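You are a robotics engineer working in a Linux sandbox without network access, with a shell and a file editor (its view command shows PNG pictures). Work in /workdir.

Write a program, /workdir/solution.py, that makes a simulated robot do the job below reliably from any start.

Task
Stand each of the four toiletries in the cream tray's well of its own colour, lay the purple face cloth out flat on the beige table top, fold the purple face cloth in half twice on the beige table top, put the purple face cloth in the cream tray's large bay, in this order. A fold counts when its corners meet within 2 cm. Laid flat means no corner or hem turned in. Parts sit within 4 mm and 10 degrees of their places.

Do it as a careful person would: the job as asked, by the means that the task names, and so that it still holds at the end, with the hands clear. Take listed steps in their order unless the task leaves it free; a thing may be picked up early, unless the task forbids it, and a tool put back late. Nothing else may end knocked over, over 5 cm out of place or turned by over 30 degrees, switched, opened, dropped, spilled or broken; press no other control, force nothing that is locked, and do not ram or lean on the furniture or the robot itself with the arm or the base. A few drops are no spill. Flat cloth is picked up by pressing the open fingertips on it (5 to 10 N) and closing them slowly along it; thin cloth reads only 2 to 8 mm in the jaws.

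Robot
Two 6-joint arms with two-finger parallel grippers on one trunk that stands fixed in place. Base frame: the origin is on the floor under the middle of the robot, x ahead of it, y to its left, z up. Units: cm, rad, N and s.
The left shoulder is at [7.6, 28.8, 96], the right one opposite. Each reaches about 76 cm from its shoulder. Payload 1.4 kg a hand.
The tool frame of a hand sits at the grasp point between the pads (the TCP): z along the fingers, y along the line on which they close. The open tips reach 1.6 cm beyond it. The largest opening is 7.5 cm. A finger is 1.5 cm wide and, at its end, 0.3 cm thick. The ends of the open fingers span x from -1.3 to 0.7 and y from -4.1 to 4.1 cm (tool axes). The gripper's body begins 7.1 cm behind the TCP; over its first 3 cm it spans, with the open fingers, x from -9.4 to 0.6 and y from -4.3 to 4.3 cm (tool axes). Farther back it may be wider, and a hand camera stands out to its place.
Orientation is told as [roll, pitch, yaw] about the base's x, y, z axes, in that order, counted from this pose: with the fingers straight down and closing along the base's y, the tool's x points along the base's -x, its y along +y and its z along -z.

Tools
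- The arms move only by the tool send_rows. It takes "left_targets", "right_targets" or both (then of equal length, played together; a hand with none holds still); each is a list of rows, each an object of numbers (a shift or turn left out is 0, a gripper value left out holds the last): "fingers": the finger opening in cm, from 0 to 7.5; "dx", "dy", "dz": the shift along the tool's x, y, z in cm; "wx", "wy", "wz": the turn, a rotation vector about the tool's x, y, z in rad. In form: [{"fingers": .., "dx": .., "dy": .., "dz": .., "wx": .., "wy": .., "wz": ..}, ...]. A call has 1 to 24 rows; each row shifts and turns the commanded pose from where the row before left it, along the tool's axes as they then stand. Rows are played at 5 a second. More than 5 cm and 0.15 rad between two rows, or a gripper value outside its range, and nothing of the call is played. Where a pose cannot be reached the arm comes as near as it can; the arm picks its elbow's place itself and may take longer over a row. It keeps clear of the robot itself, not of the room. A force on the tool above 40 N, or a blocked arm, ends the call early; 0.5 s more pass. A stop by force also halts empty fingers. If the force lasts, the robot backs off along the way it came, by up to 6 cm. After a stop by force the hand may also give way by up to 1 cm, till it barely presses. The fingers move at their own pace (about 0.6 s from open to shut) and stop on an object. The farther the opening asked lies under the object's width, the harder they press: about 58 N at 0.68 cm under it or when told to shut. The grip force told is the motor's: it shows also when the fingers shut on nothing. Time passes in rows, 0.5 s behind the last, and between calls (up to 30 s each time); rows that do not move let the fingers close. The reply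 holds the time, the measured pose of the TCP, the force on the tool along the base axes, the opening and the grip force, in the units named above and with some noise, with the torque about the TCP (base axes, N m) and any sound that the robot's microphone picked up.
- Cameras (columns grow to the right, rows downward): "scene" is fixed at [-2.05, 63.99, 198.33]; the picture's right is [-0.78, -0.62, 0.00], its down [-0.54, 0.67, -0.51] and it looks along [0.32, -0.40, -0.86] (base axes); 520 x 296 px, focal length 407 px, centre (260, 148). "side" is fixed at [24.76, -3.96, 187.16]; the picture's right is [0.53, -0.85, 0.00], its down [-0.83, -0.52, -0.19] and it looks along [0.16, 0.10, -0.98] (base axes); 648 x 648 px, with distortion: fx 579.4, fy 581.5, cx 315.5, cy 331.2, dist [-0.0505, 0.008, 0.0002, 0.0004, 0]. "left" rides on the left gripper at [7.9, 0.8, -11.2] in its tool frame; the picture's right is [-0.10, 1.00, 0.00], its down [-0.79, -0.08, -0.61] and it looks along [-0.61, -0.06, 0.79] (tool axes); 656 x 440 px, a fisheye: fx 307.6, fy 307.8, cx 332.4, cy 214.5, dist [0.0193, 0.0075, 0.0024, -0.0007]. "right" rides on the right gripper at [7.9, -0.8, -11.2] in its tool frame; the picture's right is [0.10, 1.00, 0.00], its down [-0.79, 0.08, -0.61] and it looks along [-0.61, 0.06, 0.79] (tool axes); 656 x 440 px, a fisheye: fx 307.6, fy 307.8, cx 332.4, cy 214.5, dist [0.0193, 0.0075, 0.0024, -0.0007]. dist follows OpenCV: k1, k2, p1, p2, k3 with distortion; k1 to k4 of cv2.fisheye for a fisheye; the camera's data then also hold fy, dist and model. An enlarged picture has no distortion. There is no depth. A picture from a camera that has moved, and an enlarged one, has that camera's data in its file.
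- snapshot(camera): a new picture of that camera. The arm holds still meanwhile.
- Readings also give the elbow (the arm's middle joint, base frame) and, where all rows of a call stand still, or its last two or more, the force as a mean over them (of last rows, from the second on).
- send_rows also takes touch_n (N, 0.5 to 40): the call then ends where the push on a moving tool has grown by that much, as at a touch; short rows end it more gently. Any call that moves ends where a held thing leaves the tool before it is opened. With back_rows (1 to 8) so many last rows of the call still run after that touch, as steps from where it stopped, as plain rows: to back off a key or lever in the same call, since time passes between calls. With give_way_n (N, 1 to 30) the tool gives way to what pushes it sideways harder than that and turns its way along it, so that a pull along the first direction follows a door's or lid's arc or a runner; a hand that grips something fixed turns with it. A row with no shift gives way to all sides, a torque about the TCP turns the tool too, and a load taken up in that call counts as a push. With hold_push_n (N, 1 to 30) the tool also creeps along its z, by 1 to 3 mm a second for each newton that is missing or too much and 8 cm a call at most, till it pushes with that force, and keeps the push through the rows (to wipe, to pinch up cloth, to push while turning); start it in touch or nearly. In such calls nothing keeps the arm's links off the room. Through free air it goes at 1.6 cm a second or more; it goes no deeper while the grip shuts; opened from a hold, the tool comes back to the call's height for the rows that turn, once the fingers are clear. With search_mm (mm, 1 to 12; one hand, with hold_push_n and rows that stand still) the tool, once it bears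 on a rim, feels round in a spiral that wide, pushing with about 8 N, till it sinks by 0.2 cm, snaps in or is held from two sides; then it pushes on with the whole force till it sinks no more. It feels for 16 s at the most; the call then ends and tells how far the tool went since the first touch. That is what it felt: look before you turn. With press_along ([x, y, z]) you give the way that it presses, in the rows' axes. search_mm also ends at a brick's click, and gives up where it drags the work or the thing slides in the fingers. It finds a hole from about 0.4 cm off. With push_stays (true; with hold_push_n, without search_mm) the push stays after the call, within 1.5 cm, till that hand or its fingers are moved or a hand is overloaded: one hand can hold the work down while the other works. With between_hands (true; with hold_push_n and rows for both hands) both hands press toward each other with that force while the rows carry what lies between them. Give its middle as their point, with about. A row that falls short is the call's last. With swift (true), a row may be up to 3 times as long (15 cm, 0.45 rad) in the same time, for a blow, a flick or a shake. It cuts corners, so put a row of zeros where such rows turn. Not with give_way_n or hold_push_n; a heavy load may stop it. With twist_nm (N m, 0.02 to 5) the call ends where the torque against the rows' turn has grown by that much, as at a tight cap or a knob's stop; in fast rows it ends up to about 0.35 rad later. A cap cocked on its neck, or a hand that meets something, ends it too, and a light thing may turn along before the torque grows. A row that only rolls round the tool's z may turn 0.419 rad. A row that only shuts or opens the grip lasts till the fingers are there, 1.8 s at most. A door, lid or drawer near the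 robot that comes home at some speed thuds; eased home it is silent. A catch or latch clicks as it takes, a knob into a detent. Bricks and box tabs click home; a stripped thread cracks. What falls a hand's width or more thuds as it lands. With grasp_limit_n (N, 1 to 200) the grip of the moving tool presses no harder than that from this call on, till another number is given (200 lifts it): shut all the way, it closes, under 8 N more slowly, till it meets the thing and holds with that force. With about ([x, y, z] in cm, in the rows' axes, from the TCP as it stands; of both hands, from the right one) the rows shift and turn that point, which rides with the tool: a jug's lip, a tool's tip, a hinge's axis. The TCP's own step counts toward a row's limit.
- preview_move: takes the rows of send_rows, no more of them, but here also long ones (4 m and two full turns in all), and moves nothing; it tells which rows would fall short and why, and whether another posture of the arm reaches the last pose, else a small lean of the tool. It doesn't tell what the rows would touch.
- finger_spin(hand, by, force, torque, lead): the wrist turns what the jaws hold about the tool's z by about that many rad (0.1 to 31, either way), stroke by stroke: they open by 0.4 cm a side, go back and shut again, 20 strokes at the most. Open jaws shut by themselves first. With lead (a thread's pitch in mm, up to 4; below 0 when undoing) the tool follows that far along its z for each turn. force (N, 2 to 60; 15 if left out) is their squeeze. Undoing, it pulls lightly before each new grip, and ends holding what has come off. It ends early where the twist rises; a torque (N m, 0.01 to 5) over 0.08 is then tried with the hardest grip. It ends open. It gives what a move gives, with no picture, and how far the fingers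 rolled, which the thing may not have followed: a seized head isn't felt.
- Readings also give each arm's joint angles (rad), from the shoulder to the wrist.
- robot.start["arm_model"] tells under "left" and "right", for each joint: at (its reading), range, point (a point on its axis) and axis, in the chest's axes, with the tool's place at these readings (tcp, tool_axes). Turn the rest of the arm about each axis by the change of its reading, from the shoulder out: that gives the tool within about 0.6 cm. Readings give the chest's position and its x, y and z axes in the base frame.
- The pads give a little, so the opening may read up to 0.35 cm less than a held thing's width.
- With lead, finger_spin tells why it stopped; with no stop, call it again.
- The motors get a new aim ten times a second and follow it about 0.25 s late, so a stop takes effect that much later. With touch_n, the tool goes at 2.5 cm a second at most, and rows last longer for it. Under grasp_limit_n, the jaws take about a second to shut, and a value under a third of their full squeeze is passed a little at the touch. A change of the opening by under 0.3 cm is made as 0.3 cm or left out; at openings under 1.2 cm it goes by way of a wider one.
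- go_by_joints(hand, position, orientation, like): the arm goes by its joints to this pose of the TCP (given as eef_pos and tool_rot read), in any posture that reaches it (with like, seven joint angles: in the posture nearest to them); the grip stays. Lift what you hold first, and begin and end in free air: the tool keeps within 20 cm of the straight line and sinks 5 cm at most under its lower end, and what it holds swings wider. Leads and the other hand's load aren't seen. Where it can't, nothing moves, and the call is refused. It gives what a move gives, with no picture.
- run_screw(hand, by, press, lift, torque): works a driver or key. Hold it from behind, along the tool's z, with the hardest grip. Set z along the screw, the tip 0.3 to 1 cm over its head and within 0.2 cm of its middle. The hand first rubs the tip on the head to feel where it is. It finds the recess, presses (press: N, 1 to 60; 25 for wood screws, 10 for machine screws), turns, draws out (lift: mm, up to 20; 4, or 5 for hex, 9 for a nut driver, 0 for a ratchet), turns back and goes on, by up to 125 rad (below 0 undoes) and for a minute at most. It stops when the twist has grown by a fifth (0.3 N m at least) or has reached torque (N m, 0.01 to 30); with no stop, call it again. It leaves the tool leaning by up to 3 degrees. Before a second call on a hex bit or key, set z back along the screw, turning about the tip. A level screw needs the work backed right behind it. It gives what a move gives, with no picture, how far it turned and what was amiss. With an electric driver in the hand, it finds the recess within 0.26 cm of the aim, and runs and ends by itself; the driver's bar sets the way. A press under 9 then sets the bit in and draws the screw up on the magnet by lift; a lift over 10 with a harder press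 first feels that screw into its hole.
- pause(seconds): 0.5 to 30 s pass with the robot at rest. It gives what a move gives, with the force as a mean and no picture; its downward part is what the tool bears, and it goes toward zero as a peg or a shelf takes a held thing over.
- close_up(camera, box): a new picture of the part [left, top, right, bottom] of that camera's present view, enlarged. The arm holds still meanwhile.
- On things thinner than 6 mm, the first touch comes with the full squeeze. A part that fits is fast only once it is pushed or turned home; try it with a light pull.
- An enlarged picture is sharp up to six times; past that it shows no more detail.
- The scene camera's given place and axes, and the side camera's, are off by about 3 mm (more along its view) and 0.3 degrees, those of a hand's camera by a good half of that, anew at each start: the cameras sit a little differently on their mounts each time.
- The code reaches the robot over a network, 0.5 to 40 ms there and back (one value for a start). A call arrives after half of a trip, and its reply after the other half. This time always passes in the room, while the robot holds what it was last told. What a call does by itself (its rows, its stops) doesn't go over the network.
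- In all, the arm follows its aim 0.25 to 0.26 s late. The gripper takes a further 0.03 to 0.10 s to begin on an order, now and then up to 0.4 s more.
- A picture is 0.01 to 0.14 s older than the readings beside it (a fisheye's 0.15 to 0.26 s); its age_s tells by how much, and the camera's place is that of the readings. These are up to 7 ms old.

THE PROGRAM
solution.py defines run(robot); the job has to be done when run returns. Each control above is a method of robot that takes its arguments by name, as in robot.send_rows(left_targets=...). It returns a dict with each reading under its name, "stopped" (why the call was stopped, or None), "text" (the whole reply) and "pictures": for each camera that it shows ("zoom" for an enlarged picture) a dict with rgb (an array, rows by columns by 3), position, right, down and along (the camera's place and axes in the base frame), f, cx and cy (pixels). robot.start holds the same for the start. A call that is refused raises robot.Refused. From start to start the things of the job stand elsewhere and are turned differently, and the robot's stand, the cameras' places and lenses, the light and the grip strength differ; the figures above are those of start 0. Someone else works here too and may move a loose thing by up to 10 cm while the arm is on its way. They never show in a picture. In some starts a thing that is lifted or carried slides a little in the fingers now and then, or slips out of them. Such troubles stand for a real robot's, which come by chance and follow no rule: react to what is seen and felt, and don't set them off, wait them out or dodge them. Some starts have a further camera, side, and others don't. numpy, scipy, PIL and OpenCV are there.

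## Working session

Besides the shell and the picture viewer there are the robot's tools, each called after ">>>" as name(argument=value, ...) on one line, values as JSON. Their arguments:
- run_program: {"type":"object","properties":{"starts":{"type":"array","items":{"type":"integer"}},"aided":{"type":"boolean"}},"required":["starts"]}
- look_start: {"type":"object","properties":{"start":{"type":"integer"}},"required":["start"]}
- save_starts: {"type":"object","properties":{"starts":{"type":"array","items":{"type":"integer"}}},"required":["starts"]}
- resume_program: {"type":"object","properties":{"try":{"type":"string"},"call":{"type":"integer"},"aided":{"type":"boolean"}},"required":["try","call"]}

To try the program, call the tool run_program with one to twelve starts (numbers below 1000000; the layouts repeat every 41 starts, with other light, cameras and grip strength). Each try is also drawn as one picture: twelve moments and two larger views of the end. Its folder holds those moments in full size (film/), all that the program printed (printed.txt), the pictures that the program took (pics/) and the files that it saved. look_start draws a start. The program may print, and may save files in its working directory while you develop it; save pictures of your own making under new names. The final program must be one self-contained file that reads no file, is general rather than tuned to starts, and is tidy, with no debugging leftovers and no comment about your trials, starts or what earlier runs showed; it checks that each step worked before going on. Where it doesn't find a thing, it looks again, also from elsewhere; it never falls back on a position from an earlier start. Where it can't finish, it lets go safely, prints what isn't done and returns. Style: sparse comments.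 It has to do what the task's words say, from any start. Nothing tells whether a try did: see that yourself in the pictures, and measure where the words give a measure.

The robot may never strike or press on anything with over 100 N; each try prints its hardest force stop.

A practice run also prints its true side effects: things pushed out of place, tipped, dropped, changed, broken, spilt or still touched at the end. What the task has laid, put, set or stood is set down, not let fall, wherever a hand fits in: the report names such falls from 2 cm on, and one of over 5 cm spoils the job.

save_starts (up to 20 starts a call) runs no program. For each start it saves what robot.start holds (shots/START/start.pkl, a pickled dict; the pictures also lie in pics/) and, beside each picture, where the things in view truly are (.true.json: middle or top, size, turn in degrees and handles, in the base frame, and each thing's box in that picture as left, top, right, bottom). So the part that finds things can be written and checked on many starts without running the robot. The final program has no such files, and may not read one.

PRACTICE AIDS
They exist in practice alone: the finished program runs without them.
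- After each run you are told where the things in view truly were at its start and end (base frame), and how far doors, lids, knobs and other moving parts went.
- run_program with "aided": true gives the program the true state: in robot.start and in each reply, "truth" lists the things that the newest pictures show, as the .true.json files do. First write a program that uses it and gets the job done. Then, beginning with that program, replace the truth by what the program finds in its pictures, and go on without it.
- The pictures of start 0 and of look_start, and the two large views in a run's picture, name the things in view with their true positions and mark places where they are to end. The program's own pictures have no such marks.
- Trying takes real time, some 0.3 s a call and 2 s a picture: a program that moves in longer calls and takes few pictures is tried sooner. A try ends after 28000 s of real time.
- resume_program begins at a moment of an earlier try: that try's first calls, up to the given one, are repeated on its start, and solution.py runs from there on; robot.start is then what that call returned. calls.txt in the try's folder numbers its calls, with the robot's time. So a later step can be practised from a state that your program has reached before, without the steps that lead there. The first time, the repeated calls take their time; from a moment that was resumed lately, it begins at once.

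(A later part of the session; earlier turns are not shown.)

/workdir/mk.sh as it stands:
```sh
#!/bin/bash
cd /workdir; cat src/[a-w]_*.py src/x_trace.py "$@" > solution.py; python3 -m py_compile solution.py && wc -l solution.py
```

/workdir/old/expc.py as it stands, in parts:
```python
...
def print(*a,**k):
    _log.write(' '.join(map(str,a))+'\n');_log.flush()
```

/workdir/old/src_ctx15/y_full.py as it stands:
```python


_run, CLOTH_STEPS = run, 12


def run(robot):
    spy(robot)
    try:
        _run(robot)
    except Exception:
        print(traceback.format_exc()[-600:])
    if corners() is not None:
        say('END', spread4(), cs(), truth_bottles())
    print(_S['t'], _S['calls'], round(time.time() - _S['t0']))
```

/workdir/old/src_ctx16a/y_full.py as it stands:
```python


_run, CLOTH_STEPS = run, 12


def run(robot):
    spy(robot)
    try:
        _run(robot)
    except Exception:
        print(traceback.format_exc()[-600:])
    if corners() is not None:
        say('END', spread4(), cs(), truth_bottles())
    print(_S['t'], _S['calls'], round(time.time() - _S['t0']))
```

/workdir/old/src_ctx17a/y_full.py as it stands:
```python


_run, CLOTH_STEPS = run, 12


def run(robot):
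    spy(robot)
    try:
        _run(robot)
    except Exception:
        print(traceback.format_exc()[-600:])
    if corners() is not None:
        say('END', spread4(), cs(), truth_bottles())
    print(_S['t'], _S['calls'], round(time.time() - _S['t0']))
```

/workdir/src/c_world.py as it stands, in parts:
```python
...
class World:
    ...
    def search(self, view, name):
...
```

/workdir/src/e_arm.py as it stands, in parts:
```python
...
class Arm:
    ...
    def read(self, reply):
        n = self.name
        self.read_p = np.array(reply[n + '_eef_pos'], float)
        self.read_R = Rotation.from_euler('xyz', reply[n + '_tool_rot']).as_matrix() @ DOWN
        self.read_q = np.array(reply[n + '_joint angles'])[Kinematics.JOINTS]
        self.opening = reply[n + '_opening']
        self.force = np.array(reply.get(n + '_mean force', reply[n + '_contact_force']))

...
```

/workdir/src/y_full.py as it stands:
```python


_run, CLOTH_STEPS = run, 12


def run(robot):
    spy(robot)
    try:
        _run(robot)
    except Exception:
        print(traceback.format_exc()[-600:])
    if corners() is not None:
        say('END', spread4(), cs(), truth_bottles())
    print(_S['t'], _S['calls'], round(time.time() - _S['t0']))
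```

```bash
cd /workdir; cat src/i_hands.py src/h_outline.py
```

```text
LEANS = rad(np.arange(-15, 41, 5))
# How far inside a hem the jaws' middle starts and ends, their opening, the hand's roll before and after, and how deep it is aimed.
Scoop = collections.namedtuple('Scoop', 'start end opening rolls depth')


def awkwardness(lean, gap):
    """What it costs a hand on the table top to lean so and to have only this much room."""
    return np.where(gap > 0.1, np.maximum(lean, -3 * lean) + 0.5 / (np.clip(gap, 0.1, 1.5) + 0.3), np.inf)


def aimed(heading, lean, yaw):
    """Fingers leaning toward `heading`, and turned about themselves to face `yaw`."""
    return tool(heading, lean) @ turn(np.asarray(heading - yaw)[..., None] * UP)


def rolled(R, inward, roll):
    """Tool axes tipped so that the fingers point `inward` by this angle."""
    return turn(-roll * lifted(left_of(inward), 0)) @ R


def yielding(arm, xy, depth):
    """How far the soft arm slides outward when it is aimed `depth` under the table top."""
    return 0.022 * depth * (norm(xy - arm.kin.base) - 20) * unit(xy - arm.kin.base)


class ClothHands:
    """Looks at the cloth, pinches it, carries it and lets it go."""
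    OPEN, NARROW, EMPTY = 3.5, 3.2, 0.135
    SCOOPS = {2: Scoop(0.5, 3.0, 5.0, rad([8, 14]), 1.5), 4: Scoop(2.3, 2.3, 7.0, rad([17, 24]), 1.0)}

    def __init__(self, bot):
        self.bot, self.world = bot, bot.world
        self.setbacks, self.dice = 0, np.random.default_rng(0)

    def whim(self, *shape):
        """A random cost that grows with each setback in a row, so that the next try differs."""
        return 0.4 * self.setbacks * self.dice.random(shape)

    def viewpoint(self, arm, centre, aside):
        """(cost, pose) from which this hand's camera takes in the cloth about `centre`."""
        side = np.sign(arm.kin.base[1])
        back, shift, yaw, lean = (a.ravel() for a in np.meshgrid([22, 18, 27, 33], np.array([0, 6, 13, -6]), rad([0, 20, 40, -15]), rad([20, 30])))
        yaw = -side * (yaw + 0.012 * aside)
        R = tool(yaw, lean)
        eye = centre + np.c_[-back, side * (aside + shift)]
        p = lifted(eye, 101.0) - (R @ CAMERA) * [1, 1, 0]
        cost = np.abs(back - 22 - 25 * (lean - 0.35)) / 10 + np.abs(shift) / 10 + np.abs(yaw - bearing(centre - eye) * 0.4) + lean + self.whim(len(lean))
        cost[(arm.room(p, R, self.OPEN, elbow=0.7) < 2) | (norm(p[:, :2] - arm.kin.base) < 17)] = np.inf
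        return cost.min(), (p[cost.argmin()], R[cost.argmin()])

    def observe(self, centre, z):
        """The cloth's whole outline at the height z, looked for about `centre`; None if it is not there."""
        bot, views, target = self.bot, [], centre
        for aside in (17, 22, 13):
            options = {arm: self.viewpoint(arm, target, aside) for arm in bot.arms}
            if max(cost for cost, _ in options.values()) > 2.2:
                arm = min(bot.arms, key=lambda a: norm(target - a.kin.base))
                options = {arm: self.viewpoint(arm, target, 14 - aside)}
                if not np.isfinite(options[arm][0]):
                    options[arm] = 0, bot.lookout(arm, target, ahead=aside)
                bot.make_way(arm, options[arm][1][0])
            bot.go({arm: pose for arm, (_, pose) in options.items()}, fingers=7.5, rest=2)
            views += [bot.look(arm) for arm in options]
            outline = Outline(views, centre, z=z)
            if not outline.found:
                return None
            trace('outline', bot, outline)
            if outline.seen.mean() > 0.93:
                break
            centre = outline.centre
            target = (centre + outline.ring[~outline.seen].mean(0)) / 2
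        return outline

    def pinch_axes(self, arm, xy, yaw=None, low=74.5):
        """(cost, tool axes) for a pinch at `xy` with both fingertips level, facing `yaw` or the reverse if possible."""
        heading = arm.heading(xy)
        wanted = heading if yaw is None else heading + wrap(yaw - heading, np.pi)
        yaws, leans = (a.ravel() for a in np.meshgrid(wanted + rad([0, -12, 12, -25, 25, -45, 45, -70, 70]), LEANS))
        R = tool(yaws, leans)
        gap = np.min([arm.room(*by_tip(lifted(xy, z), R), self.OPEN, elbow=elbow) for z, elbow in ((low, 1.0), (81, 0.8))], 0)
        cost = awkwardness(leans, gap) + np.abs(yaws - wanted) - 0.28
        return cost.min(), R[cost.argmin()]

    def edge_axes(self, arm, spots, opening, roll=0.0, ignore=()):
        """(cost, level tool axes at the first spot) for each of the two ways to close across an edge
        that passes through the spots, [(xy, inward), ...]."""
        turns, leans = np.meshgrid([np.pi / 2, -np.pi / 2], LEANS)
        gap, low = 9.0, 74.5 + opening / 2 * math.sin(roll)
        for xy, inward in spots:
            R = rolled(tool(bearing(inward) + turns, leans), inward, roll)
            for z, elbow in ((low, 1.0), (81, 0.8)):
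                gap = np.minimum(gap, arm.room(*by_tip(lifted(xy, z), R), opening, ignore, elbow))
        yaws = bearing(spots[0][1]) + turns
        cost = awkwardness(leans, gap) + 0.25 * np.abs(wrap(yaws - arm.heading(spots[0][0])))
        return [(cost[k, j], tool(yaws[k, j], leans[k, j])) for j, k in enumerate(cost.argmin(0)) if np.isfinite(cost[k, j])]

    def leans(self, arm, xy, inward, side, stops):
        """What each of the LEANS costs a hand that closes across a hem and passes the stops, (way inward, height, roll, opening)."""
        yaw, gap = bearing(inward) + side * np.pi / 2, np.full(len(LEANS), 9.0)
        for s, z, roll, opening in stops:
            if gap.max() > 0.1:
                pose = by_tip(lifted(xy + s * inward, z), rolled(tool(yaw, LEANS), inward, roll))
                gap = np.minimum(gap, arm.room(*pose, opening, elbow=1.0 if z < 80 else 0.8))
        return awkwardness(LEANS, gap) + 0.15 * abs(wrap(yaw - arm.heading(xy)))

    def apart(self, poses):
        """The clearance between the two hands at these poses."""
        (a, ra), (b, rb) = (arm.balls(arm.kin.inverse(p, R)[0], self.OPEN) for arm, (p, R) in poses.items())
        return (norm(a[:, None] - b) - ra[:, None] - rb).min()

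    def hover(self, spots, opening=7.5):
        """Takes the hands over their spots, {arm: (xy, tool axes)}, and gives their views."""
        bot = self.bot
        goals = {arm: by_tip(lifted(xy, 81.0), R) for arm, (xy, R) in spots.items()}
        if len(goals) == 1:
            bot.make_way(*goals.keys(), *(g[0] for g in goals.values()))
        if any(arm.room(*pose, opening) < 0.5 for arm, pose in goals.items()):
            opening = self.OPEN
        bot.go(goals, fingers=opening, rest=2)
        return {arm: bot.look(arm) for arm in goals}

    def close_on(self, spots, opening=OPEN, depth=1.7):
        """Presses the open fingertips on the cloth and shuts them. Gives the hands that caught nothing."""
        bot = self.bot
        bot.play({arm: [by_tip(lifted(xy, 77.0), R)] for arm, (xy, R) in spots.items()}, step=2.5, fingers=opening, rest=1)
        bot.play({arm: [by_tip(lifted(xy - yielding(arm, xy, max(d, 0)), TABLE_Z - d), R) for d in (-1.2, min(-0.3, depth), depth)]
                  for arm, (xy, R) in spots.items()}, step=1.5, rest=1, press=True)
        bot.grip(spots, 0.0)
        trace('pinch', bot, spots)
        return [arm for arm in spots if arm.opening < self.EMPTY]

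    def close_on_top(self, spots, layers, attempt):
        """Like `close_on` for the top layer alone: each try presses a little harder, till the fingers catch something."""
        todo = list(spots)
        for depth in np.arange(0.5 - 0.55 * layers, 1.5, 0.35):
            todo = self.close_on({arm: spots[arm] for arm in todo}, self.NARROW, depth)
            if not todo:
                break
        thick = {arm: spot for arm, spot in spots.items() if arm.opening > 0.58 and attempt < 2}
        if thick:
            self.smooth_out(thick, self.NARROW)
        return todo + list(thick)

    def smooth_out(self, spots, opening):
        """Undoes a pinch: presses the pleat down again and opens the fingers along the cloth."""
        bot = self.bot
        bot.play({arm: [by_tip(lifted(xy - yielding(arm, xy, 1.2), TABLE_Z - 1.2), R)] for arm, (xy, R) in spots.items()}, step=1.5, rest=1, press=True)
        bot.grip(spots, opening + 0.5)
        bot.rise({arm: arm.pose[0][2] + 2.5 for arm in spots}, step=2.5)

    def pinch(self, corners, inset=2.0, layers=1):
        """Pinches the cloth at its corners, {arm: (corner, tool axes)}. Gives the corners as they were last seen."""
        bot, todo, corners = self.bot, list(corners), dict(corners)
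        for attempt in range(4):
            spots = {arm: (corners[arm][0].at + inset * corners[arm][0].inward, corners[arm][1]) for arm in todo}
            if attempt:
                bot.grip(todo, self.OPEN)
                bot.rise({arm: arm.pose[0][2] + 6.5 for arm in todo})
                for arm, (xy, R) in spots.items():
                    spots[arm] = xy, self.along_weave(arm, corners[arm][0], xy, R)
                    bot.play({arm: [by_tip(lifted(xy, 81.0), spots[arm][1])]}, fingers=7.5, rest=2)
            views = {arm: bot.look(arm) for arm in todo} if attempt else self.hover(spots)
            for arm, view in views.items():
                old, R = corners[arm][0], spots[arm][1]
                close = Outline([view], old.at, 16)
                corner = close.nearest(old.at, 3.0) if close.found else None
                trace('close', bot, arm, close, old, corner)
                if corner is None and not (close.found and norm(close.ring - old.at).min() < 1.5):
                    raise Trouble('the cloth has shifted')
                corners[arm] = corner or old, R
                spots[arm] = corners[arm][0].at + (inset + 0.3 * attempt) * corners[arm][0].inward, R
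            todo = self.close_on(spots) if layers == 1 else self.close_on_top(spots, layers, attempt)
            if not todo:
                return {arm: corner for arm, (corner, _) in corners.items()}
        raise Trouble('the fingers catch no cloth')

    def along_weave(self, arm, corner, xy, R):
        """Other axes than R that close along an edge of the corner, as the cloth pleats best that way; R if there are none."""
        other = self.bot.other(arm)
        for edge in sorted(corner.edges, key=lambda edge: abs(abs(wrap(bearing(edge) - facing(R), np.pi)) - 1.0)):
            cost, axes = self.pinch_axes(arm, xy, bearing(edge))
            if np.isfinite(cost) and self.apart({arm: by_tip(lifted(xy, 76), axes), other: other.pose}) > 3:
                return axes
        return R

    def scoop(self, arm, edge, inward, R, layers):
        """Takes hold of all layers at a hem: one finger presses on them while the other comes in along the table top."""
        bot, (start, end, opening, rolls, depth) = self.bot, self.SCOOPS[layers]
        view = self.hover({arm: (edge + start * inward, rolled(R, inward, rolls[0]))})[arm]
        shift = hem_shift(view, edge, inward)
        if shift is None:
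            raise Trouble('the cloth has shifted')

        def pose(width, z):
            roll = math.asin(min(opening * math.sin(rolls[0]) / max(width, 1), math.sin(rolls[1])))
            xy = edge + (shift + end + (start - end) * width / opening) * inward
            return by_tip(lifted(xy - yielding(arm, xy, max(TABLE_Z - z, 0)), z + max(width, 1) / 2 * math.sin(roll)), rolled(R, inward, roll))

        bot.play({arm: [pose(opening, 78.2)]}, step=2.5, fingers=opening, rest=1)
        for z in TABLE_Z - depth * np.array([1, 0.5, 0.1]):
            widths = np.linspace(min(arm.opening, opening), 0, 9)
            down = [pose(widths[0], level) for level in (75.4, 74.4, z)]
            done = (bot.play({arm: down[2 * (arm.tip[2] < 76):]}, step=1.5, rest=1, press=True)
                    and bot.play({arm: [pose(w, z) for w in widths[1:]]}, fingers=widths, rest=3, press=True))
            if done:
                break
        trace('scoop', bot, {arm: (edge + shift * inward, inward, R)})
        if not done or not 0.3 < arm.opening < 2.5 or (arm.tip[:2] - edge) @ inward < shift + end - 1.6:
            self.slip_out(arm, -2 * inward, opening)
            raise Trouble('the fingers did not get all layers')

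    def reaching(self, arm, tip, yaw):
        """The pose with the fingertips at `tip`, facing `yaw`, that leans the least; None if there is none."""
        heading, leans = arm.heading(tip), np.arange(0, 1.0, 0.03)
        p, R = by_tip(tip, aimed(heading, leans, heading + np.clip(wrap(yaw - heading), -1.85, 1.85)))
        q, margin = arm.kin.inverse(p, R)
        good = (margin > 0.16) & (q[:, 2] > (0.95 if tip[2] < 80 else 0.8))
        return (p[good.argmax()], R[good.argmax()]) if good.any() else None

    def carrying(self, arm, tip, yaw):
        """Like `reaching`, but gives up some of the yaw or of the distance where need be."""
        tip, heading = np.asarray(tip, float), arm.heading(tip)
        for short, share in itertools.product(np.arange(0, 7.0), (1, 0.6, 0)):
            pose = self.reaching(arm, tip - lifted(short * toward(heading), 0), heading + share * wrap(yaw - heading))
            if pose:
                return pose
        raise Trouble(f'the {arm.name} hand does not reach that far')

    def carry(self, ways, step=2.5, rest=0):
        """Moves hands that hold cloth through their poses, {arm: [pose, ...]}."""
        for _ in range(4):
            if self.bot.play(ways, step=step, rest=rest, press=True) or any(arm.opening < self.EMPTY for arm in ways):
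                break
            if self.bot.forced:
                raise Trouble(f'stopped with the cloth: {self.bot.stopped}')
            done = min(np.argmin([norm(p - arm.pose[0]) for p, _ in way]) for arm, way in ways.items())
            ways = {arm: way[min(done + ('short' in self.bot.stopped), len(way) - 1):] for arm, way in ways.items()}
        if any(arm.opening < self.EMPTY for arm in ways):
            raise Trouble('the cloth has left the fingers')

    def release(self, arms):
        self.bot.grip(arms, self.OPEN)
        self.bot.rise({arm: arm.pose[0][2] + 7 for arm in arms}, step=2.5)

    def slip_out(self, arm, way, opening):
        """Lets go of a scooped hem, drawing the lower finger from under it."""
        p, R = arm.pose
        share = next((s for s in (1, 0.6, 0.3) if arm.room(p + lifted(s * way, 0), R, opening, elbow=0.6) > 0.2), 0)
        self.bot.move(arm, p + lifted(share * way, 0), fingers=opening, rest=2)
        self.bot.rise({arm: arm.pose[0][2] + 7}, step=2.5)

    def slide(self, xy, way, top):
        """Presses the open fingertips on a stack of this height and slides it along."""
        bot = self.bot
        cost, R, arm = min(((*self.pinch_axes(arm, xy, bearing(way), top), arm) for arm in bot.arms), key=lambda option: option[0])
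        if not np.isfinite(cost):
            raise Trouble('the cloth cannot be reached')
        self.hover({arm: (xy, R)})
        stops = [(xy, top + 1.5), (xy, top - 2.0), (xy + way, top - 2.0)]
        bot.play({arm: [by_tip(lifted(at, z), R) for at, z in stops]}, step=1.0, fingers=self.OPEN, rest=2)
        bot.rise({arm: arm.pose[0][2] + 7}, step=2.5)

    def let_go(self):
        """Lays down whatever a failed step has left in the fingers."""
        arms = [arm for arm in self.bot.arms if arm.opening < 2.0]
        holding = [arm for arm in arms if arm.opening >= self.EMPTY and arm.tip[2] > 79]
        ways = {}
        for arm in holding:
            for z in (76.0, 80.0, 88.0):
                pose = self.reaching(arm, lifted([max(arm.tip[0] - 0.4 * (arm.tip[2] - z), 31), arm.tip[1]], z), facing(arm.pose[1]))
                if pose and arm.room(*pose, self.OPEN) > 0.3:
                    ways[arm] = [pose]
                    break
        if ways:
            self.bot.play(ways, step=2.5)
        if arms:
            self.release(arms)


class Corner:
    """A point of the cloth's outline: its place, the ways along its two edges and how far these run straight."""

    def __init__(self, ring, seen, k, step):
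        def stretch(sign, start, end):
            return ring[(k + sign * np.arange(round(start / step), round(end / step) + 1)) % len(ring)]

        lines = []
        for sign in (1, -1):
            points = stretch(sign, 0.8, 3.6)
            way = np.linalg.svd(points - points.mean(0))[2][0]
            lines.append((points.mean(0), way * np.sign(way @ (points[-1] - points[0]))))
        (a, u), (b, v) = lines
        self.edges, self.inward = np.array([u, v]), unit(u + v)
        self.angle = math.acos(np.clip(u @ v, -1, 1))
        apex = a + u * np.linalg.lstsq(np.c_[u, -v], b - a, rcond=1e-3)[0][0]
        self.blunt = norm(ring - apex).min()
        self.at = apex if self.blunt < 0.6 else ring[k]
        self.runs = []
        for sign in (1, -1):
            points = stretch(sign, 0.8, 32) - self.at
            bulge = np.abs(np.tril(left_of(unit(points)) @ points.T)).max(1)
            self.runs.append(norm(points[np.argmax(np.r_[bulge > 0.3 + 0.025 * norm(points), True]) - 1]))
        self.seen = seen[(k + np.arange(-8, 9)) % len(ring)].mean() > 0.7

    @property
    def squareness(self):
        """About 1 for one of the cloth's own corners lying free, less for the end of a fold."""
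        right = math.exp(-((self.angle - np.pi / 2) / 0.3) ** 2)
        return right * (0.5 + 0.25 * np.minimum(np.array(self.runs) / 10, 1).sum()) / (1 + (self.blunt / 0.8) ** 2)


class Outline:
    """The cloth's outline on the table top, merged from some views."""
    CELL, STEP = 0.15, 0.2

    def __init__(self, views, centre, half=36.0, z=TABLE_Z + 0.3):
        self.views = views
        self.origin = np.asarray(centre[:2]) - half
        cells = self.origin + self.CELL * np.stack(np.mgrid[:2 * half / self.CELL, :2 * half / self.CELL], -1)
        cloth, bare = np.zeros((2,) + cells.shape[:2], bool)
        for view in views:
            purple = view.colour('purple')
            clear = ~purple & ~view.hidden & (view.table | view.colour('red') | ~view.by_fingers) & (view.value > 30)
            close = norm(cells - view.origin[:2]) < 1.9 * (view.origin[2] - z)
            found = view.at(blur(np.dstack([purple, clear]), 0.7), lifted(cells, z)) > 0.5
            cloth |= found[..., 0] & close
            bare |= found[..., 1] & close
        parts = blobs(grown(grown(cloth & ~bare, -1), 1), 20 / self.CELL ** 2)
        self.found, self.corners = bool(parts), []
        if not parts:
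            return
        self.mask = ndimage.binary_fill_holes(parts[0])
        self.area, self.centre = self.mask.sum() * self.CELL ** 2, cells[self.mask].mean(0)
        pixels = max(cv2.findContours(self.mask.astype(np.uint8), cv2.RETR_EXTERNAL, cv2.CHAIN_APPROX_NONE)[0], key=len)[:, 0, ::-1]
        seen = grown(bare & ~self.mask, 5)[tuple(pixels.T)]
        ring = ndimage.gaussian_filter1d(cells[tuple(pixels.T)], 1.2, axis=0, mode='wrap')
        length = np.r_[0, np.cumsum(norm(np.diff(ring, axis=0)))]
        even = np.arange(0, length[-1], self.STEP)
        self.ring = np.stack([np.interp(even, length, c) for c in ring.T], -1)
        self.seen = np.interp(even, length, seen) > 0.5
        ahead, back = (np.roll(self.ring, k, 0) - self.ring for k in (-10, 10))
        bend = wrap(bearing(ahead) - bearing(-back))
        bend *= np.sign(bend.sum())
        peaks = np.nonzero((bend == ndimage.maximum_filter1d(bend, 21, mode='wrap')) & (bend > 0.6))[0]
        self.corners = [c for c in (Corner(self.ring, self.seen, k, self.STEP) for k in peaks) if c.seen]

    def nearest(self, xy, within):
        near = [c for c in self.corners if norm(c.at - xy) < within]
        return min(near, key=lambda c: norm(c.at - xy), default=None)

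    def box(self):
        """The rectangle that fits best, as its four corners, and how far the outline strays from it near each of them."""
        (x, y), size, angle = cv2.minAreaRect(self.ring.astype(np.float32))
        pose, half = np.array([x, y, rad(angle)]), np.array(size) / 2
        local = within(pose, self.ring)
        side = np.argmin(np.c_[half - local, half + local], 1)
        lines = []
        for k in range(4):
            points = self.ring[side == k] if (side == k).sum() > 5 else self.ring
            vx, vy, px, py = cv2.fitLine(points.astype(np.float32), cv2.DIST_HUBER, 0.2, 0.01, 0.01).ravel()
            lines.append((np.array([-vy, vx]), vx * py - vy * px))
        corners = np.array([np.linalg.lstsq(np.array([a[0], b[0]]), np.array([a[1], b[1]]), rcond=1e-3)[0]
                            for a, b in zip(lines, lines[1:] + lines[:1])], float)
        return corners, norm(corners[:, None] - self.ring).min(1)


def breadth(points, low, high):
    """How far apart along x the two sides of a centred outline lie, where y is between these bounds."""
    x = points[(points[:, 1] > low) & (points[:, 1] < high), 0]
    return x[x > 3].mean() - x[x < -3].mean()


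def hem_shift(view, edge, inward):
    """How far inward of `edge` a close view shows the cloth's outline; None if it shows none there."""
    close = Outline([view], edge, 12)
    if not close.found:
        return None
    local = within(np.r_[edge, bearing(inward)], close.ring[close.seen])
    local = local[(np.abs(local[:, 0]) < 3.5) & (np.abs(local[:, 1]) < 4.5)]
    return np.median(local[:, 0]) if len(local) > 8 else None


def hem_and_fold(view, corner, way, along, radius):
    """How far from a corner of the lower layer its hem and a fold of this radius lie; None if the view hides the fold."""
    close = Outline([view], corner + 7 * (way + along), 22)
    if not close.found:
        return None
    u, v = (close.ring - corner) @ way, (close.ring - corner) @ along
    straight = close.seen & (np.abs(np.roll(u, 4) - np.roll(u, -4)) < 0.6) & (v > 0.5) & (v < 8)
    hem, fold = u[straight & (u > -0.5) & (u < 3)], u[straight & (np.abs(u - 16) < 6)]
    if len(fold) < 6:
        return None
    slope = (np.median(fold) - (view.origin[:2] - corner) @ way) / (view.origin[2] - TABLE_Z)
    return np.median(hem) if len(hem) > 5 else 0.0, np.median(fold) - slope * (radius - 0.3) - radius * (math.hypot(1, slope) - 1)
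```

```bash
cd /workdir; export OMP_NUM_THREADS=1; cat dev/fakecloth.py; ./mk.sh src/y_full.py; cd dev; timeout 500 python3 fakecloth.py 6 28 2>&1 | tail -40
```

```text
src=open('/workdir/dev/fake.py').read().split("if __name__")
exec(src[0])
RealOutline=Outline
class FO:
    found=True
    def __init__(s,P):
        P=np.array(P,float);s.ring=np.concatenate([np.linspace(a,b,int(norm(b-a)/.2),endpoint=False) for a,b in zip(P,np.roll(P,-1,0))]);s.seen=np.ones(len(s.ring),bool);s.centre=P.mean(0);s.area=cv2.contourArea(P.astype(np.float32))
        s.corners=[Corner(s.ring,s.seen,norm(s.ring-p).argmin(),.2) for p in P]
    nearest=Outline.nearest;box=Outline.box
def fsetup(k):
    rb,bot,l=setup(k);W=bot.world;W.loose={};W.filled=set(TOILETRIES);W.berth=0.5
    bot.look=lambda a:V;bot.enlarge=lambda *a:V
    send=bot.send
    def s2(rows,**k):
        for r in rows.values():
            for x in r:
                if x.get('fingers')==0:x['fingers']=1.0
        return send(rows,**k)
    bot.send=s2
    bot.play({bot.left:[(np.array([26,36,98.]),tool(0.))],bot.right:[(np.array([20,-30,98.]),tool(0.))]})
    return rb,bot,l
hem_shift=lambda *a:0.0
hem_and_fold=lambda *a:None
Folder.pinch_middle=lambda s,sp,*a:s.hands.close_on(sp,s.WIDE)
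if __name__=='__main__':
  for k in map(int,sys.argv[1:]) if sys.argv[1:] else range(41):
    rb,bot,l=fsetup(k);W=bot.world;C=np.array(l['cloth'])[:,:2];cl=Cloth(bot,C.mean(0));t0=time.time()
    out=['%.1f'%best_place(bot,W.pose('red'))[0]]
    def wrapm(obj,name,tag):
        f=getattr(obj,name)
        def g(*a):
            out.append(tag(*a));return f(*a)
        setattr(obj,name,g)
    lean=lambda R:'%d'%np.degrees(np.arccos(min(1,-R[2,2])))
    wrapm(cl.tray,'slide',lambda g:'slide%s'%(g-W.pose('red'))[:2].round())
    wrapm(cl.flattener,'spread',lambda *a:'spread');wrapm(cl.flattener,'draw_over',lambda *a:'draw'+'H'*int(a[2]))
    wrapm(cl.folder,'first_fold',lambda g,c,e,s:'F1(%s x%.0f s%d)'%(','.join(lean(R) for _,R in g.values()),e[0],s))
    wrapm(cl.folder,'second_fold',lambda p:'F2(%s%s%+d)'%(p[1].name[0],lean(p[5]),p[3][1].round()))
    wrapm(cl.folder,'stow',lambda p:'stow(%s%s in%d body%d R%s c%.1f)'%(p[1].name[0],lean(p[4]),np.degrees(bearing(p[3])),np.degrees(bearing(p[6])),lean(p[7]),p[0]))
    try:
        cl.tray.make_room(FO([C[3],C[2],C[1],C[0]+[0,6]]));p=best_place(bot,W.pose('red'))[1]
        cl.tray.make_room(FO(np.array([[-1,-1],[1,-1],[1,1],[-1,1]])*14.75+p))
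    except Trouble as e:out.append('TROUBLE '+str(e))
    cl.tray.slides=9
    room,p=best_place(bot,W.pose('red'));out.append('%.1f'%room);h=14.75
    sq=np.array([[-1,-1],[1,-1],[1,1],[-1,1]])
    def shapes():
        yield [C[3],C[2],C[1],C[0]+[0,6]]
        yield np.array([[2,14],[-1,-14],[16,-14],[20,0]])+p
        yield np.array([[-1,-1],[1,-1],[1,.8],[-.5,1]])*h+p
        yield sq*h+p
        yield sq*[7.55,15.5]+cl.open_corners.mean(0)+[7.4,0] if len(cl.open_corners) else sq*h+p
        yield sq*7.8+cl.open_corners[0]+[7.8,-7.8*np.sign(cl.open_corners[0][1]-p[1])] if len(cl.open_corners) else sq*h+p
        yield placed(W.pose('kit'),sq*7.8+[BAY_X,0])
    for P in shapes():
        o=FO(P);Outline=lambda *a,**k:o
        try:
            cl.centre=o.centre
            if cl.step():out.append('DONE')
        except Trouble as e:out.append('TROUBLE '+str(e))
    try:
        for _ in range(2):cl.tray.put_back()
        bot.park(*bot.arms)
    except Trouble as e:out.append('TROUBLE '+str(e))
    print(k,p,*out,round(rb.t),'%.0fs'%(time.time()-t0),flush=True)
2779 solution.py
6 [44.5  0. ] 1.3 1.3 draw spread spread F1(0,0 x46 s0) F2(l0-1) stow(l0 in0 body11 R29 c0.9) DONE 162 10s
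28 [44.5 -8. ] 1.1 1.1 draw spread spread F1(0,0 x46 s1) F2(r0+1) stow(l0 in0 body10 R30 c0.9) DONE 159 8s
```

```bash
cd /workdir; cat src/x_trace.py
```

```text
import pickle, time, traceback
_log = open('log.txt', 'w') if __name__ != '__main__' else None
_S = dict(t=0, n=0, T={}, t0=time.time(), calls=0)
np.set_printoptions(suppress=True, linewidth=200, precision=2)
NAMES = dict(blue='shower gel bottle', orange='shampoo bottle', pink='hand cream jar', green='deodorant stick')


def say(*a):
    _log.write('%5.1f ' % _S['t'] + ' '.join(str(round(x, 2) if isinstance(x, float) else x) for x in a) + '\n'); _log.flush()


def spy(robot):
    for name in ('send_rows', 'snapshot', 'pause', 'close_up'):
        def wrapped(_f=getattr(robot, name), **k):
            r = _f(**k); _S['calls'] += 1
            for t in r.get('truth', []): _S['T'][t['name']] = t
            _S['t'] = r.get('time_s', _S['t'])
            return r
        setattr(robot, name, wrapped)
    for t in robot.start.get('truth', []): _S['T'][t['name']] = t


def draw(o,C=None,size=300,half=24,marks=()):
    g=np.stack(np.meshgrid(np.linspace(half,-half,size),np.linspace(half,-half,size)),-1)[...,::-1]+o.centre
    im=np.zeros((size,size,3))
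    for v in o.views[::-1]:
        s=v.at(v.raw,lifted(g,74.3));ok=np.isfinite(s[...,0])&((v.at(v.hidden,lifted(g,74.3))<.5)|(im.sum(2)==0));im[ok]=s[ok]
    im=im.astype(np.uint8).copy();px=lambda p:tuple(((half-(np.array(p)[:2]-o.centre))[::-1]*size/2/half).astype(int).tolist())
    for p,s in zip(o.ring[::3],o.seen[::3]):im[min(max(px(p)[1],0),size-1),min(max(px(p)[0],0),size-1)]=(0,255,0) if s else (255,0,0)
    for c in o.corners:cv2.circle(im,px(c.at),3,(0,255,255),1);cv2.putText(im,'%.0f'%(10*c.squareness),px(c.at-3*c.inward),0,.4,(0,0,0),1)
    if C is not None:
        for i,p in enumerate(C):cv2.circle(im,px(p),2,(255,255,0),-1);cv2.putText(im,str(i),px(np.array(p[:2])+[.5,-.7]),0,.35,(255,255,0),1)
    for p in marks:cv2.drawMarker(im,px(p),(255,0,0),1,8,1)
    return im


def corners():
    return np.array(_S['T']['purple face cloth']['own_corners']) if 'purple face cloth' in _S['T'] else None


def keep(im, tag):
    _S['k'] = _S.get('k', 0) + 1
    cv2.imwrite('c%02d_%s.png' % (_S['k'], tag), np.ascontiguousarray(im[:, :, ::-1]))
    return _S['k']


def trace(kind, bot, *a):
    if kind == 'send':
        rows, reply = a
        say('  send', _S['calls'], [(m.name[0], len(r), m.pose[0].round(2).tolist(), m.opening, m.force.round().tolist()) for m, r in rows.items()], (bot.stopped or '')[:110])
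        if _S.get('cine'):
            cine(bot, _S['cine'])
    elif kind == 'look':
        arm, v = a; _S['n'] += 1; W = bot.world
        pickle.dump(dict(x=W.x, known=W.known, filled=W.filled, loose=W.loose, leaflet=W.leaflet, cov=W.cov, slack=arm.slack, calls=_S['calls'], origin=v.origin, axes=v.axes, tint=v.tint, arm=arm.name, pose=arm.pose, held=arm.held,
                         pic=dict(rgb=cv2.imencode('.jpg', v.raw[:, :, ::-1], [1, 97])[1], f=v.focal[0], fy=v.focal[1], cx=v.centre[0], cy=v.centre[1], dist=v.dist), T=_S['T']), open('v%03d.pkl' % _S['n'], 'wb'))
        say(' look', _S['n'], arm.name, [len(g[1]) for g in v.fit.lines], v.confirms, 'kit', W.pose('kit'), 'red', W.pose('red'), 'sl', np.degrees(arm.slack).round(1), 'real', round(time.time() - _S['t0']))
    elif kind == 'load':
        arm, v, foot, axis, share = a; c = arm.held[0]; t = _S['T'].get(NAMES[c]); k = _S['T'].get('cream shower kit tray')
        seat = placed(bot.world.pose('kit'), well(c)); extra = ''
        if t and k: extra = 'true', np.array(t['centre'][:2]) - placed(np.r_[k['centre'][:2], rad(k['yaw'])], well(c)), t.get('foot_top_z'), t.get('tilt')
        say(' load', c, 'off', foot[:2] - seat, 'z', foot[2], 'tilt', np.degrees(axis[:2]), 'moved', foot - arm.load()[1], 'share', share, *extra)
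    elif kind == 'outline':
        o = a[0]; k = keep(draw(o, corners()), 'o'); t = _S['T'].get('purple face cloth', {})
        pickle.dump(dict(ring=o.ring, seen=o.seen, T=t, views=list(range(_S['n'] - len(o.views) + 1, _S['n'] + 1)), centre=o.centre), open('o%02d.pkl' % k, 'wb'))
        say('OUTLINE', k, 'seen', o.seen.mean(), 'area', o.area / CLOTH_SIDE ** 2, 'open', t.get('lies_open'), t.get('own_corners'), 'call', _S['calls'])
    elif kind == 'close':
        arm, o, old, c = a
        if o.found:
            o.centre = old.at; k = keep(draw(o, corners(), half=8, marks=[old.at]), 'n')
        say(' close', arm.name, _S.get('k'), 'shift', c and c.at - old.at, c and c.squareness, 'true', corners() is not None and norm(corners()[:, :2] - (c or old).at).min())
    elif kind == 'pinch':
        say(' PINCH', [(m.name[0], m.opening, (m.tip - lifted(xy, 0)).round(1).tolist(), m.force.round().tolist(), round(math.degrees(facing(R))), round(math.degrees(math.acos(min(1, -R[2, 2]))))) for m, (xy, R) in a[0].items()])
    elif kind == 'under':
        arm, o, end, c = a
        if o.found:
            o.centre = end; keep(draw(o, corners(), half=8, marks=[end]), 'u')
        say(' under', arm.name, _S.get('k'), 'shift', c and c.at - end, c and c.squareness, 'true', cs())
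    elif kind == 'laid':
        say(' laid', [(m.name[0], (m.tip - lifted(xy, 0)).round(1).tolist()) for m, xy in a[0].items()], cs())
    elif kind == 'lower':
        say(' LOWER', _S['calls'], [(m.name[0], l and round(float(l), 2), round(float(a[1][m]), 1), m.opening) for m, l in a[0].items()], 'hem', a[2], 'view', _S['n'], cs())
    elif kind == 'scoop':
        say(' SCOOP', [(m.name[0], m.opening, round(float((m.tip[:2] - e) @ i), 1), round(math.degrees(facing(R))), round(math.degrees(math.acos(min(1, -R[2, 2])))), m.force.round().tolist()) for m, (e, i, R) in a[0].items()], cs())
    elif kind == 'peek':
        v, xy, outward = a; _S['k'] = _S.get('k', 0) + 1; p = dict(v.picture); p['rgb'] = cv2.imencode('.png', p['rgb'][:, :, ::-1])[1]
        pickle.dump(dict(pic=p, C=corners(), at=xy, outward=outward, tint=v.tint, view=_S['n'], stage=_S.get('stage')), open('z%02d.pkl' % _S['k'], 'wb'))
        say(' peek', _S['k'], xy, (v.picture['position'] - lifted(xy, 75)).round(1))
    elif kind == 'mid':
        if corners() is None: return
        spots, = a; c = corners()[:, :2]
        if min(m.opening for m in spots) > 2:
            q = near_and_far(c); _S['idx'] = np.array([[norm(c - p).argmin() for p in pair] for pair in q]); _S['mids'] = q.mean(0); _S['ahead'] = unit((q[1] - q[0]).sum(0))
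        ahead = _S['ahead']
        say(' MID', [(m.name[0], 'aim', round(float((xy - mid) @ ahead), 2), 'tip', round(float((m.tip[:2] - mid) @ ahead), 2), round(float((m.tip[:2] - mid) @ left_of(ahead)), 1), m.opening) for (m, (xy, R)), mid in zip(spots.items(), _S['mids'])], 'sides', norm(c[_S['idx'][0]] - c[_S['idx'][1]]), 'z', corners()[_S['idx'].ravel(), 2], 'view', _S['n'])
    elif kind == 'hang':
        bot.robot.snapshot(camera='left'); r = bot.robot.snapshot(camera='right')
        if corners() is not None: say(' HANG', [(m.tip.round(1).tolist(), m.opening) for m in bot.arms], (corners()[_S['idx'].T.ravel()] - np.repeat([m.tip for m in bot.arms], 2, 0)).round(1).tolist())
    elif kind == 'tent':
        spots, cc = a
        bot.play({arm: [by_tip(lifted(xy, 76.0), R)] for arm, (xy, R) in spots.items()}, step=1.5, rest=2)
        a = mismatch(bot, cc),
        if corners() is None: return say(' TENT', a[0].round(2).tolist())
        c = corners()[:, :2][_S['idx']]; along = unit((bot.left.tip - bot.right.tip)[:2])
        true = [[(2 * m.tip[:2] - c[0, k] - c[1, k]) @ left_of(along), (c[0, k] - c[1, k]) @ along, norm(c[0, k] - c[1, k])] for k, m in enumerate(bot.arms)]
        say(' TENT', a[0].round(2).tolist(), 'true', np.round(true, 2).tolist(), [m.opening for m in bot.arms], 'view', _S['n'])
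    elif kind == 'bottles':
        say('BOTTLES', _S['calls'], truth_bottles())
    elif kind == 'glance':
        if _S.get('filming'): [bot.look(m) for m in bot.arms]
    elif kind == 'film':
        if _S.get('filming'):
            film(bot.robot, a[0][:2] - [8, 0], 20, cam='scene')
    elif kind == 'stage':
        _S['stage'] = a
        say('STAGE', _S['calls'], *a, corners() is not None and spread4(), cs())
        if a[0] and 'idx' in _S: say('FOLD', a[0], *(fold1() if a[0] == 1 else fold2(a[2])))
    elif kind == 'trouble':
        say('TROUBLE', _S['calls'], str(a[0])[:150], '' if isinstance(a[0], Trouble) else traceback.format_exc()[-900:])
    else:
        say(kind, _S['calls'], *a)


def mismatch(bot, corners):
    along, shifts = unit((bot.left.tip - bot.right.tip)[:2]), []
    for k, arm in enumerate(bot.arms):
        close, middle = Outline([bot.look(arm)], arm.tip, 20), corners[:, k].mean(0)
        near, far = (close.nearest(middle + 0.87 * (xy - middle), 3.5) if close.found else None for xy in corners[:, k])
        shifts.append([(2 * arm.tip[:2] - near.at - far.at) @ left_of(along), (near.at - far.at) @ along] if near and far else [np.nan] * 2)
    return np.array(shifts)


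def cs():
    c = corners()
    return None if c is None else c.round(1).tolist()


def truth_bottles():
    k = _S['T'].get('cream shower kit tray')
    return k and {c: ((np.array(_S['T'][n]['centre'][:2]) - placed(np.r_[k['centre'][:2], rad(k['yaw'])], well(c))).round(1).tolist(), _S['T'][n]['foot_top_z'][0]) for c, n in NAMES.items()}


def film(robot, centre, half=22, tag='f', cam=None):
    cam = cam or ('side' if _S.get('side', True) else 'scene')
    if cam not in _S:
        try:
            _S[cam] = robot.snapshot(camera=cam)['pictures'][cam]
        except robot.Refused:
            _S['side'] = False
            return film(robot, centre, half, tag)
    p = _S[cam]
    d = lifted(centre, 77) - p['position']; z = d @ p['along']
    u, v, s = p['cx'] + p['f'] * (d @ p['right']) / z, p['cy'] + p['f'] * (d @ p['down']) / z, p['f'] * half / z
    h, w = p['rgb'].shape[:2]
    im = robot.close_up(camera=cam, box=[int(max(u - s, 0)), int(max(v - s, 0)), int(min(u + s, w)), int(min(v + s, h))])['pictures']['zoom']['rgb']
    k = keep(cv2.resize(im, None, fx=400 / max(im.shape), fy=400 / max(im.shape), interpolation=cv2.INTER_AREA), tag)
    say('FILM', k, {a: b for a, b in _S['T'].get('purple face cloth', {}).items() if a not in ('name', 'corners')})


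def revive(robot, run, call=10 ** 9):
    import glob
    spy(robot)
    robot.start['pictures'] = pickle.load(open('/workdir/shots/0/start.pkl', 'rb'))['pictures']
    bot = Bot(robot); W = bot.world
    ds = [pickle.load(open(f, 'rb')) for f in sorted(glob.glob('/workdir/runs/%s/v*.pkl' % run))]
    d = [d for d in ds if d.get('calls', 0) <= call][-1]
    W.x, W.known, W.filled, W.loose, W.leaflet = d['x'], d['known'], d['filled'], d.get('loose', {}), d.get('leaflet')
    W.cov = d.get('cov', np.diag(np.square(([0.002] * 6 + [0.002] * 3 + [0.1] * 3) * 2 + [0.1, 0.1, 0.001] + [0.1, 0.1, 0.005] * 2)))
    for arm in bot.arms:
        arm.tint = [e['tint'] for e in ds if e['arm'] == arm.name][0]
    return bot


def spread4():
    c = corners()[:, :2]
    D = np.sort([norm(a - b) for a, b in itertools.combinations(c, 2)])
    return D.round(1).tolist()


def variant():
    import os
    for k in range(1000):
        try:
            os.mkdir('/workdir/view/lock%d' % k)
            return k
        except FileExistsError:
            pass


def layers(order, way):
    """corners L1..L4 relative to L1: (u away from the robot, v outward, z)"""
    c = corners()[list(order)]; d = c[:, :2] - c[0, :2]; u = left_of(way) * np.sign(left_of(way)[0])
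    return 'L1', c[0].round(1).tolist(), 'L2..4', np.c_[d @ u, d @ way, c[:, 2]][1:].round(1).tolist(), 'spread', spread4()[-1]


def zoom_dump(bot, arm, view, c, half=4.5, tag='z'):
    uv = view.project(c); h = half * view.focal[0] / norm(c - view.origin)
    box = np.clip([uv[0] - h, uv[1] - h, uv[0] + h, uv[1] + h], 0, [656, 440] * 2).astype(int).tolist()
    z = bot.robot.close_up(camera=arm.name, box=box)['pictures']['zoom']
    _S['k'] = _S.get('k', 0) + 1
    pickle.dump(dict(rgb=cv2.imencode('.png', z['rgb'][:, :, ::-1])[1], f=z['f'], cx=z['cx'], cy=z['cy'], origin=view.origin, axes=view.axes, C=corners(), at=c, tint=view.tint, tag=tag, view=_S['n']), open('z%02d.pkl' % _S['k'], 'wb'))
    return z


def own(order):
    """like layers, in the frame of the stack's own lower sheet is not known: distances only"""
    c = corners()[list(order)]
    return {'%d%d' % (i + 1, j + 1): round(float(norm(c[i, :2] - c[j, :2])), 1) for i, j in itertools.combinations(range(4), 2)}, c.round(1).tolist()


def cine(bot, arm, box=(150, 60, 510, 420)):
    time.sleep(0.25)
    im = bot.robot.close_up(camera=arm.name, box=list(box))['pictures']['zoom']['rgb']
    k = keep(np.clip(cv2.resize(im, (420, 420), interpolation=cv2.INTER_AREA) * 1.3, 0, 255).astype(np.uint8), 'c')
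    say('CINE', k, arm.tip.round(1).tolist(), arm.opening, corners()[list(_S['order'])].round(1).tolist(), spread4()[-1])


def fold1():
    """top corner minus bottom corner, left and right: (u away from the robot, v to the left, z)"""
    c = corners(); top, bottom = c[_S['idx'][0]], c[_S['idx'][1]]
    v = unit((bottom[0] - bottom[1])[:2]); d = (top - bottom)[:, :2]
    return np.c_[d @ -left_of(v), d @ v, top[:, 2], bottom[:, 2]].round(1).tolist(), 'hems', norm((top[0] - top[1])[:2]).round(1), norm((bottom[0] - bottom[1])[:2]).round(1), 'idx', _S['idx'].ravel()


def fold2(side):
    """side: the lifted one (0 left); L1..L4"""
    (t0, t1), (b0, b1) = _S['idx'] if side == 0 else _S['idx'][:, ::-1]
    return layers((b1, t1, t0, b0), np.array([0, -1.0 if side == 0 else 1.0]))
```

```bash
cd /workdir; grep -h SCOOP runs/07[01]*/log.txt | cut -c1-60 | awk '{print $4}' | tr -d ',' | sort -n | cut -c1-4 | uniq -c | tr '\n' ';'; echo; cat src/f_bot.py; ls runs | tail -12
```

```text
      1 0.44;      1 0.46;      1 0.49;      2 0.62;      1 0.63;      1 0.65;      1 0.66;      2 0.68;      1 0.69;      1 0.73;      1 0.76;      2 0.78;      1 0.82;      1 0.83;      1 0.84;      2 0.85;      1 0.86;      1 0.9;      1 1.01;      1 1.02;      1 1.08;      1 1.12;      2 1.14;      1 1.21;      1 1.3;      1 1.33;      1 2.21;


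class Trouble(Exception):
    """A step did not work; the caller looks again and has another try."""


class Hopeless(Exception):
    """Further tries would not help."""


class Bot:
    """Moves the hands to true poses and takes corrected pictures."""

    def __init__(self, robot):
        pictures = robot.start['pictures']
        self.room_views = [FixedView(pictures[name]) for name in ('scene', 'side') if name in pictures]
        self.robot, self.world = robot, World(find_table(self.room_views))
        self.left, self.right = self.arms = [Arm(n, robot.start, self.world) for n in ('left', 'right')]
        self.stopped, self.forced = None, False

    def other(self, arm):
        return self.right if arm is self.left else self.left

    def send(self, rows, **options):
        try:
            reply = self.robot.send_rows(**{arm.name + '_targets': r for arm, r in rows.items()}, **options)
        except self.robot.Refused as refusal:
            raise Trouble(f'refused: {refusal}')
        openings = [arm.opening for arm in self.arms]
        for arm in self.arms:
            arm.read(reply)
        self.stopped = reply['stopped'] or next((str(v) for k, v in reply.items() if 'out of reach' in k), None)
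        self.forced = bool(reply['stopped']) and 'held thing' not in self.stopped
        trace('send', self, rows, reply)
        if any([arm.notice_slide(opening) for arm, opening in zip(self.arms, openings)]):
            raise Trouble('the load has slid in the fingers')
        return self.stopped is None

    def play(self, paths, step=4.0, fingers=None, rest=0, press=False, **options):
        """Runs the hands together through lists of poses, with one opening or one for the start and for each pose.
        With `press` the next move starts from this one's aim."""
        aims = {arm: [arm.aim or (arm.read_p, arm.read_R)] + [arm.as_read(*pose) for pose in path] for arm, path in paths.items()}
        rows, firsts = {arm: [] for arm in aims}, []
        for i in range(max(map(len, aims.values())) - 1):
            legs = {arm: (a[min(i, len(a) - 1)], a[min(i + 1, len(a) - 1)]) for arm, a in aims.items()}
            need = max(rows_between(a, b, step) for a, b in legs.values())
            firsts.append(max(map(len, rows.values())))
            for arm, (a, b) in legs.items():
                p, R = blend(a, b, np.linspace(0, 1, math.ceil(need) + 1)) if need > 0.003 else ([], [])
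                for k in range(len(p) - 1):
                    values = np.r_[R[k].T @ (p[k + 1] - p[k]), rotvec(R[k].T @ R[k + 1])]
                    rows[arm].append(dict(zip(('dx', 'dy', 'dz', 'wx', 'wy', 'wz'), values.tolist())))
        for arm, r in rows.items():
            end = len(r)
            r += [{} for _ in range(max(rest, not r))]
            for k, opening in zip(firsts + [end], [] if fingers is None else np.atleast_1d(fingers)):
                r[k]['fingers'] = float(opening)
            arm.aim = None
        for i in range(0, len(r), 24):
            if not self.send({arm: r[i:i + 24] for arm, r in rows.items()}, **options):
                return False
        for arm in aims:
            arm.aim = aims[arm][-1] if press else None
        return True

    def move(self, arm, p, R=None, **options):
        return self.play({arm: [(np.asarray(p, float), arm.pose[1] if R is None else R)]}, **options)

    def rise(self, heights, **options):
        """Raises hands to these heights, {arm: z}."""
        paths = {}
        for arm, z in heights.items():
            levels = np.linspace(arm.pose[0][2], z, 2 + int(max(z - arm.pose[0][2], 0) / 2.4))[1:]
            paths[arm] = list(zip(*arm.kin.forward(arm.column(arm.joints(), levels))[:2]))
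        return self.play(paths, **options)

    def grip(self, arms, opening, rest=1):
        self.send({arm: [{'fingers': float(opening)}] + [{} for _ in range(rest)] for arm in arms})

    def go(self, goals, fingers=None, rest=1):
        """Takes hands to poses in free air along planned ways; one after the other if they hinder each other."""
        def astray(arm):
            return norm(arm.pose[0] - goals[arm][0]) > 2.0 or norm(rotvec(arm.pose[1].T @ goals[arm][1])) > 0.15

        cramped = fingers is not None and any(arm.gaps(arm.joints(), fingers) < 1 and fingers > arm.opening + 0.3 for arm in goals)
        for attempt, arms in enumerate([list(goals)] + [[arm] for arm in goals] * 2):
            if attempt and not astray(arms[0]):
                continue
            step = 3.0 if any(arm.held for arm in arms) else 4.6
            paths = {arm: arm.route(*goals[arm], max(arm.opening, 0 if cramped else fingers or 0), step) for arm in arms}
            for arm, path in paths.items():
                arm.slack = np.zeros(6)
                if path is None:
                    raise Trouble(f'no free way for the {arm.name} hand')
            self.play(paths, step, None if cramped else fingers, rest)
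            if self.forced:
                raise Trouble(f'stopped on the way: {self.stopped}')
        if any(astray(arm) for arm in goals):
            raise Trouble(f'a hand falls short: {self.stopped}')
        if cramped:
            self.grip(goals, fingers, 2)

    def settle(self, arm, p, R, within=0.1):
        """Repeats a short move till the soft joints have got there."""
        for _ in range(4):
            self.move(arm, p, R, step=2.5, rest=1)
            if norm(arm.pose[0] - p) < within or self.stopped:
                break

    def park(self, *arms):
        goals = {}
        for arm in arms:
            heading = 1.0 * np.sign(arm.kin.base[1])
            p = lifted(arm.kin.base + 19 * toward(heading), 99.0)
            if norm(arm.pose[0] - p) > 3:
                goals[arm] = p, tool(heading)
        if goals:
            self.go(goals, rest=0)

    def make_way(self, arm, *places):
        other = self.other(arm)
        if any(np.sign(other.kin.base[1]) * (other.pose[0][1] - p[1]) < 32 for p in places):
            self.park(other)

    def look(self, arm):
        view = View(self.robot.snapshot(camera=arm.name)['pictures'][arm.name], arm.tint)
        arm.tint = view.tint
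        other = self.other(arm)
        view.hidden |= view.behind(*other.balls(other.joints(), other.opening))
        self.world.digest(arm, view)
        trace('look', self, arm, view)
        return view

    def lookout(self, arm, target, turned=0.0, ahead=14.0, height=98.0):
        """A free pose whose camera has `target` in plain view, about `ahead` cm in front of it."""
        heading = arm.heading(target)
        yaw, lean, away, z = (a.ravel() for a in np.meshgrid(heading + turned + rad([0, -20, 20, -45, 45, -70, 70]), rad([0, 15, 30]),
                                                             [ahead, ahead + 6, ahead + 13, ahead + 21], [height, height - 4]))
        R = tool(yaw, lean)
        p = lifted(target[:2] - toward(yaw) * (away + 20 * lean)[:, None], z) - (R @ CAMERA) * [1, 1, 0]
        cost = np.abs(yaw - heading - turned) + lean + (away - ahead) / 10 + (height - z) / 10
        cost[arm.room(p, R, 7.5, flying=True) < 2] = np.inf
        if not np.isfinite(cost.min()):
            raise Trouble(f'no place to look from for the {arm.name} hand')
        return p[cost.argmin()], R[cost.argmin()]

    def watch(self, targets, turned=0.0, ahead=14.0):
        """Views of places on the table, {arm: xy}."""
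        goals = {arm: self.lookout(arm, np.asarray(xy, float), turned, ahead) for arm, xy in targets.items()}
        if len(goals) == 2 and norm(goals[self.left][0] - goals[self.right][0]) < 30:
            return [view for arm in goals for view in self.watch({arm: targets[arm]}, turned, ahead)]
        if len(goals) == 1:
            self.make_way(*goals.keys(), *(g[0] for g in goals.values()))
        self.go(goals, None if any(arm.held for arm in goals) else 7.5, rest=2)
        return [self.look(arm) for arm in goals]

    def scan(self, first=(), turned=0.0):
        """Views of the places `first`, then of all the table, one after another."""
        right_edge = self.world.pose('table')[1] - TABLE_SIZE[1] / 2
        columns = right_edge + np.array([14, 36, 58, 80, 100])
        for x, y in [xy[:2] for xy in first] + [(38, y) for y in columns] + [(60, y) for y in columns[::-1]]:
            try:
                yield from self.watch({self.left if y > 3 else self.right: [x, y]}, turned)
            except Trouble:
                continue
070_start240
070_start241
071_start252
071_start256
071_start257
071_start258
071_start274
071_start275
071_start277
071_start279
071_start280
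071_start282
```

```bash
cd /workdir; for d in runs/06[4-9]* runs/07[01]*; do python3 - "$d" <<'E'
import sys,re,ast,itertools,numpy as np
d=sys.argv[1];st=None;out=[]
try: L=open(d+'/log.txt').read().splitlines()
except: sys.exit()
last=None
for l in L:
    if ' STAGE ' in l:
        p=l.split();st=int(p[3])
        if last is not None:
            m=re.search(r'\[([^\]]*)\]',l)
            out.append('%s->%s'%(last,m.group(1).split(',')[-1].strip() if m else '?'));last=None
        m=re.search(r'\[([^\]]*)\]',l);sp=m.group(1).split(',')[-1].strip() if m else '?'
    if ' SCOOP ' in l and st==2:
        last='%s(o%.2f)'%(sp,float(l.split()[3].strip(',')))
if out: print(d[5:],' '.join(out))
E
done
```

```text
067_start76 4.5(o0.97)->3.7
068_start171 2.4(o1.11)->4.1
068_start177 2.8(o0.84)->2.5
068_start181 4.1(o1.10)->3.5
068_start193 2.5(o1.11)->2.2
069_start211 2.1(o0.90)->2.3
069_start215 4.3(o1.10)->5.5
069_start217 3.2(o0.86)->3.1
069_start234 3.1(o0.82)->4.0
069_start236 2.1(o0.89)->9.3
069_start238 1.3(o1.14)->2.6
069_start240 7.0(o1.30)->5.1
069_start241 3.5(o1.09)->3.2
```

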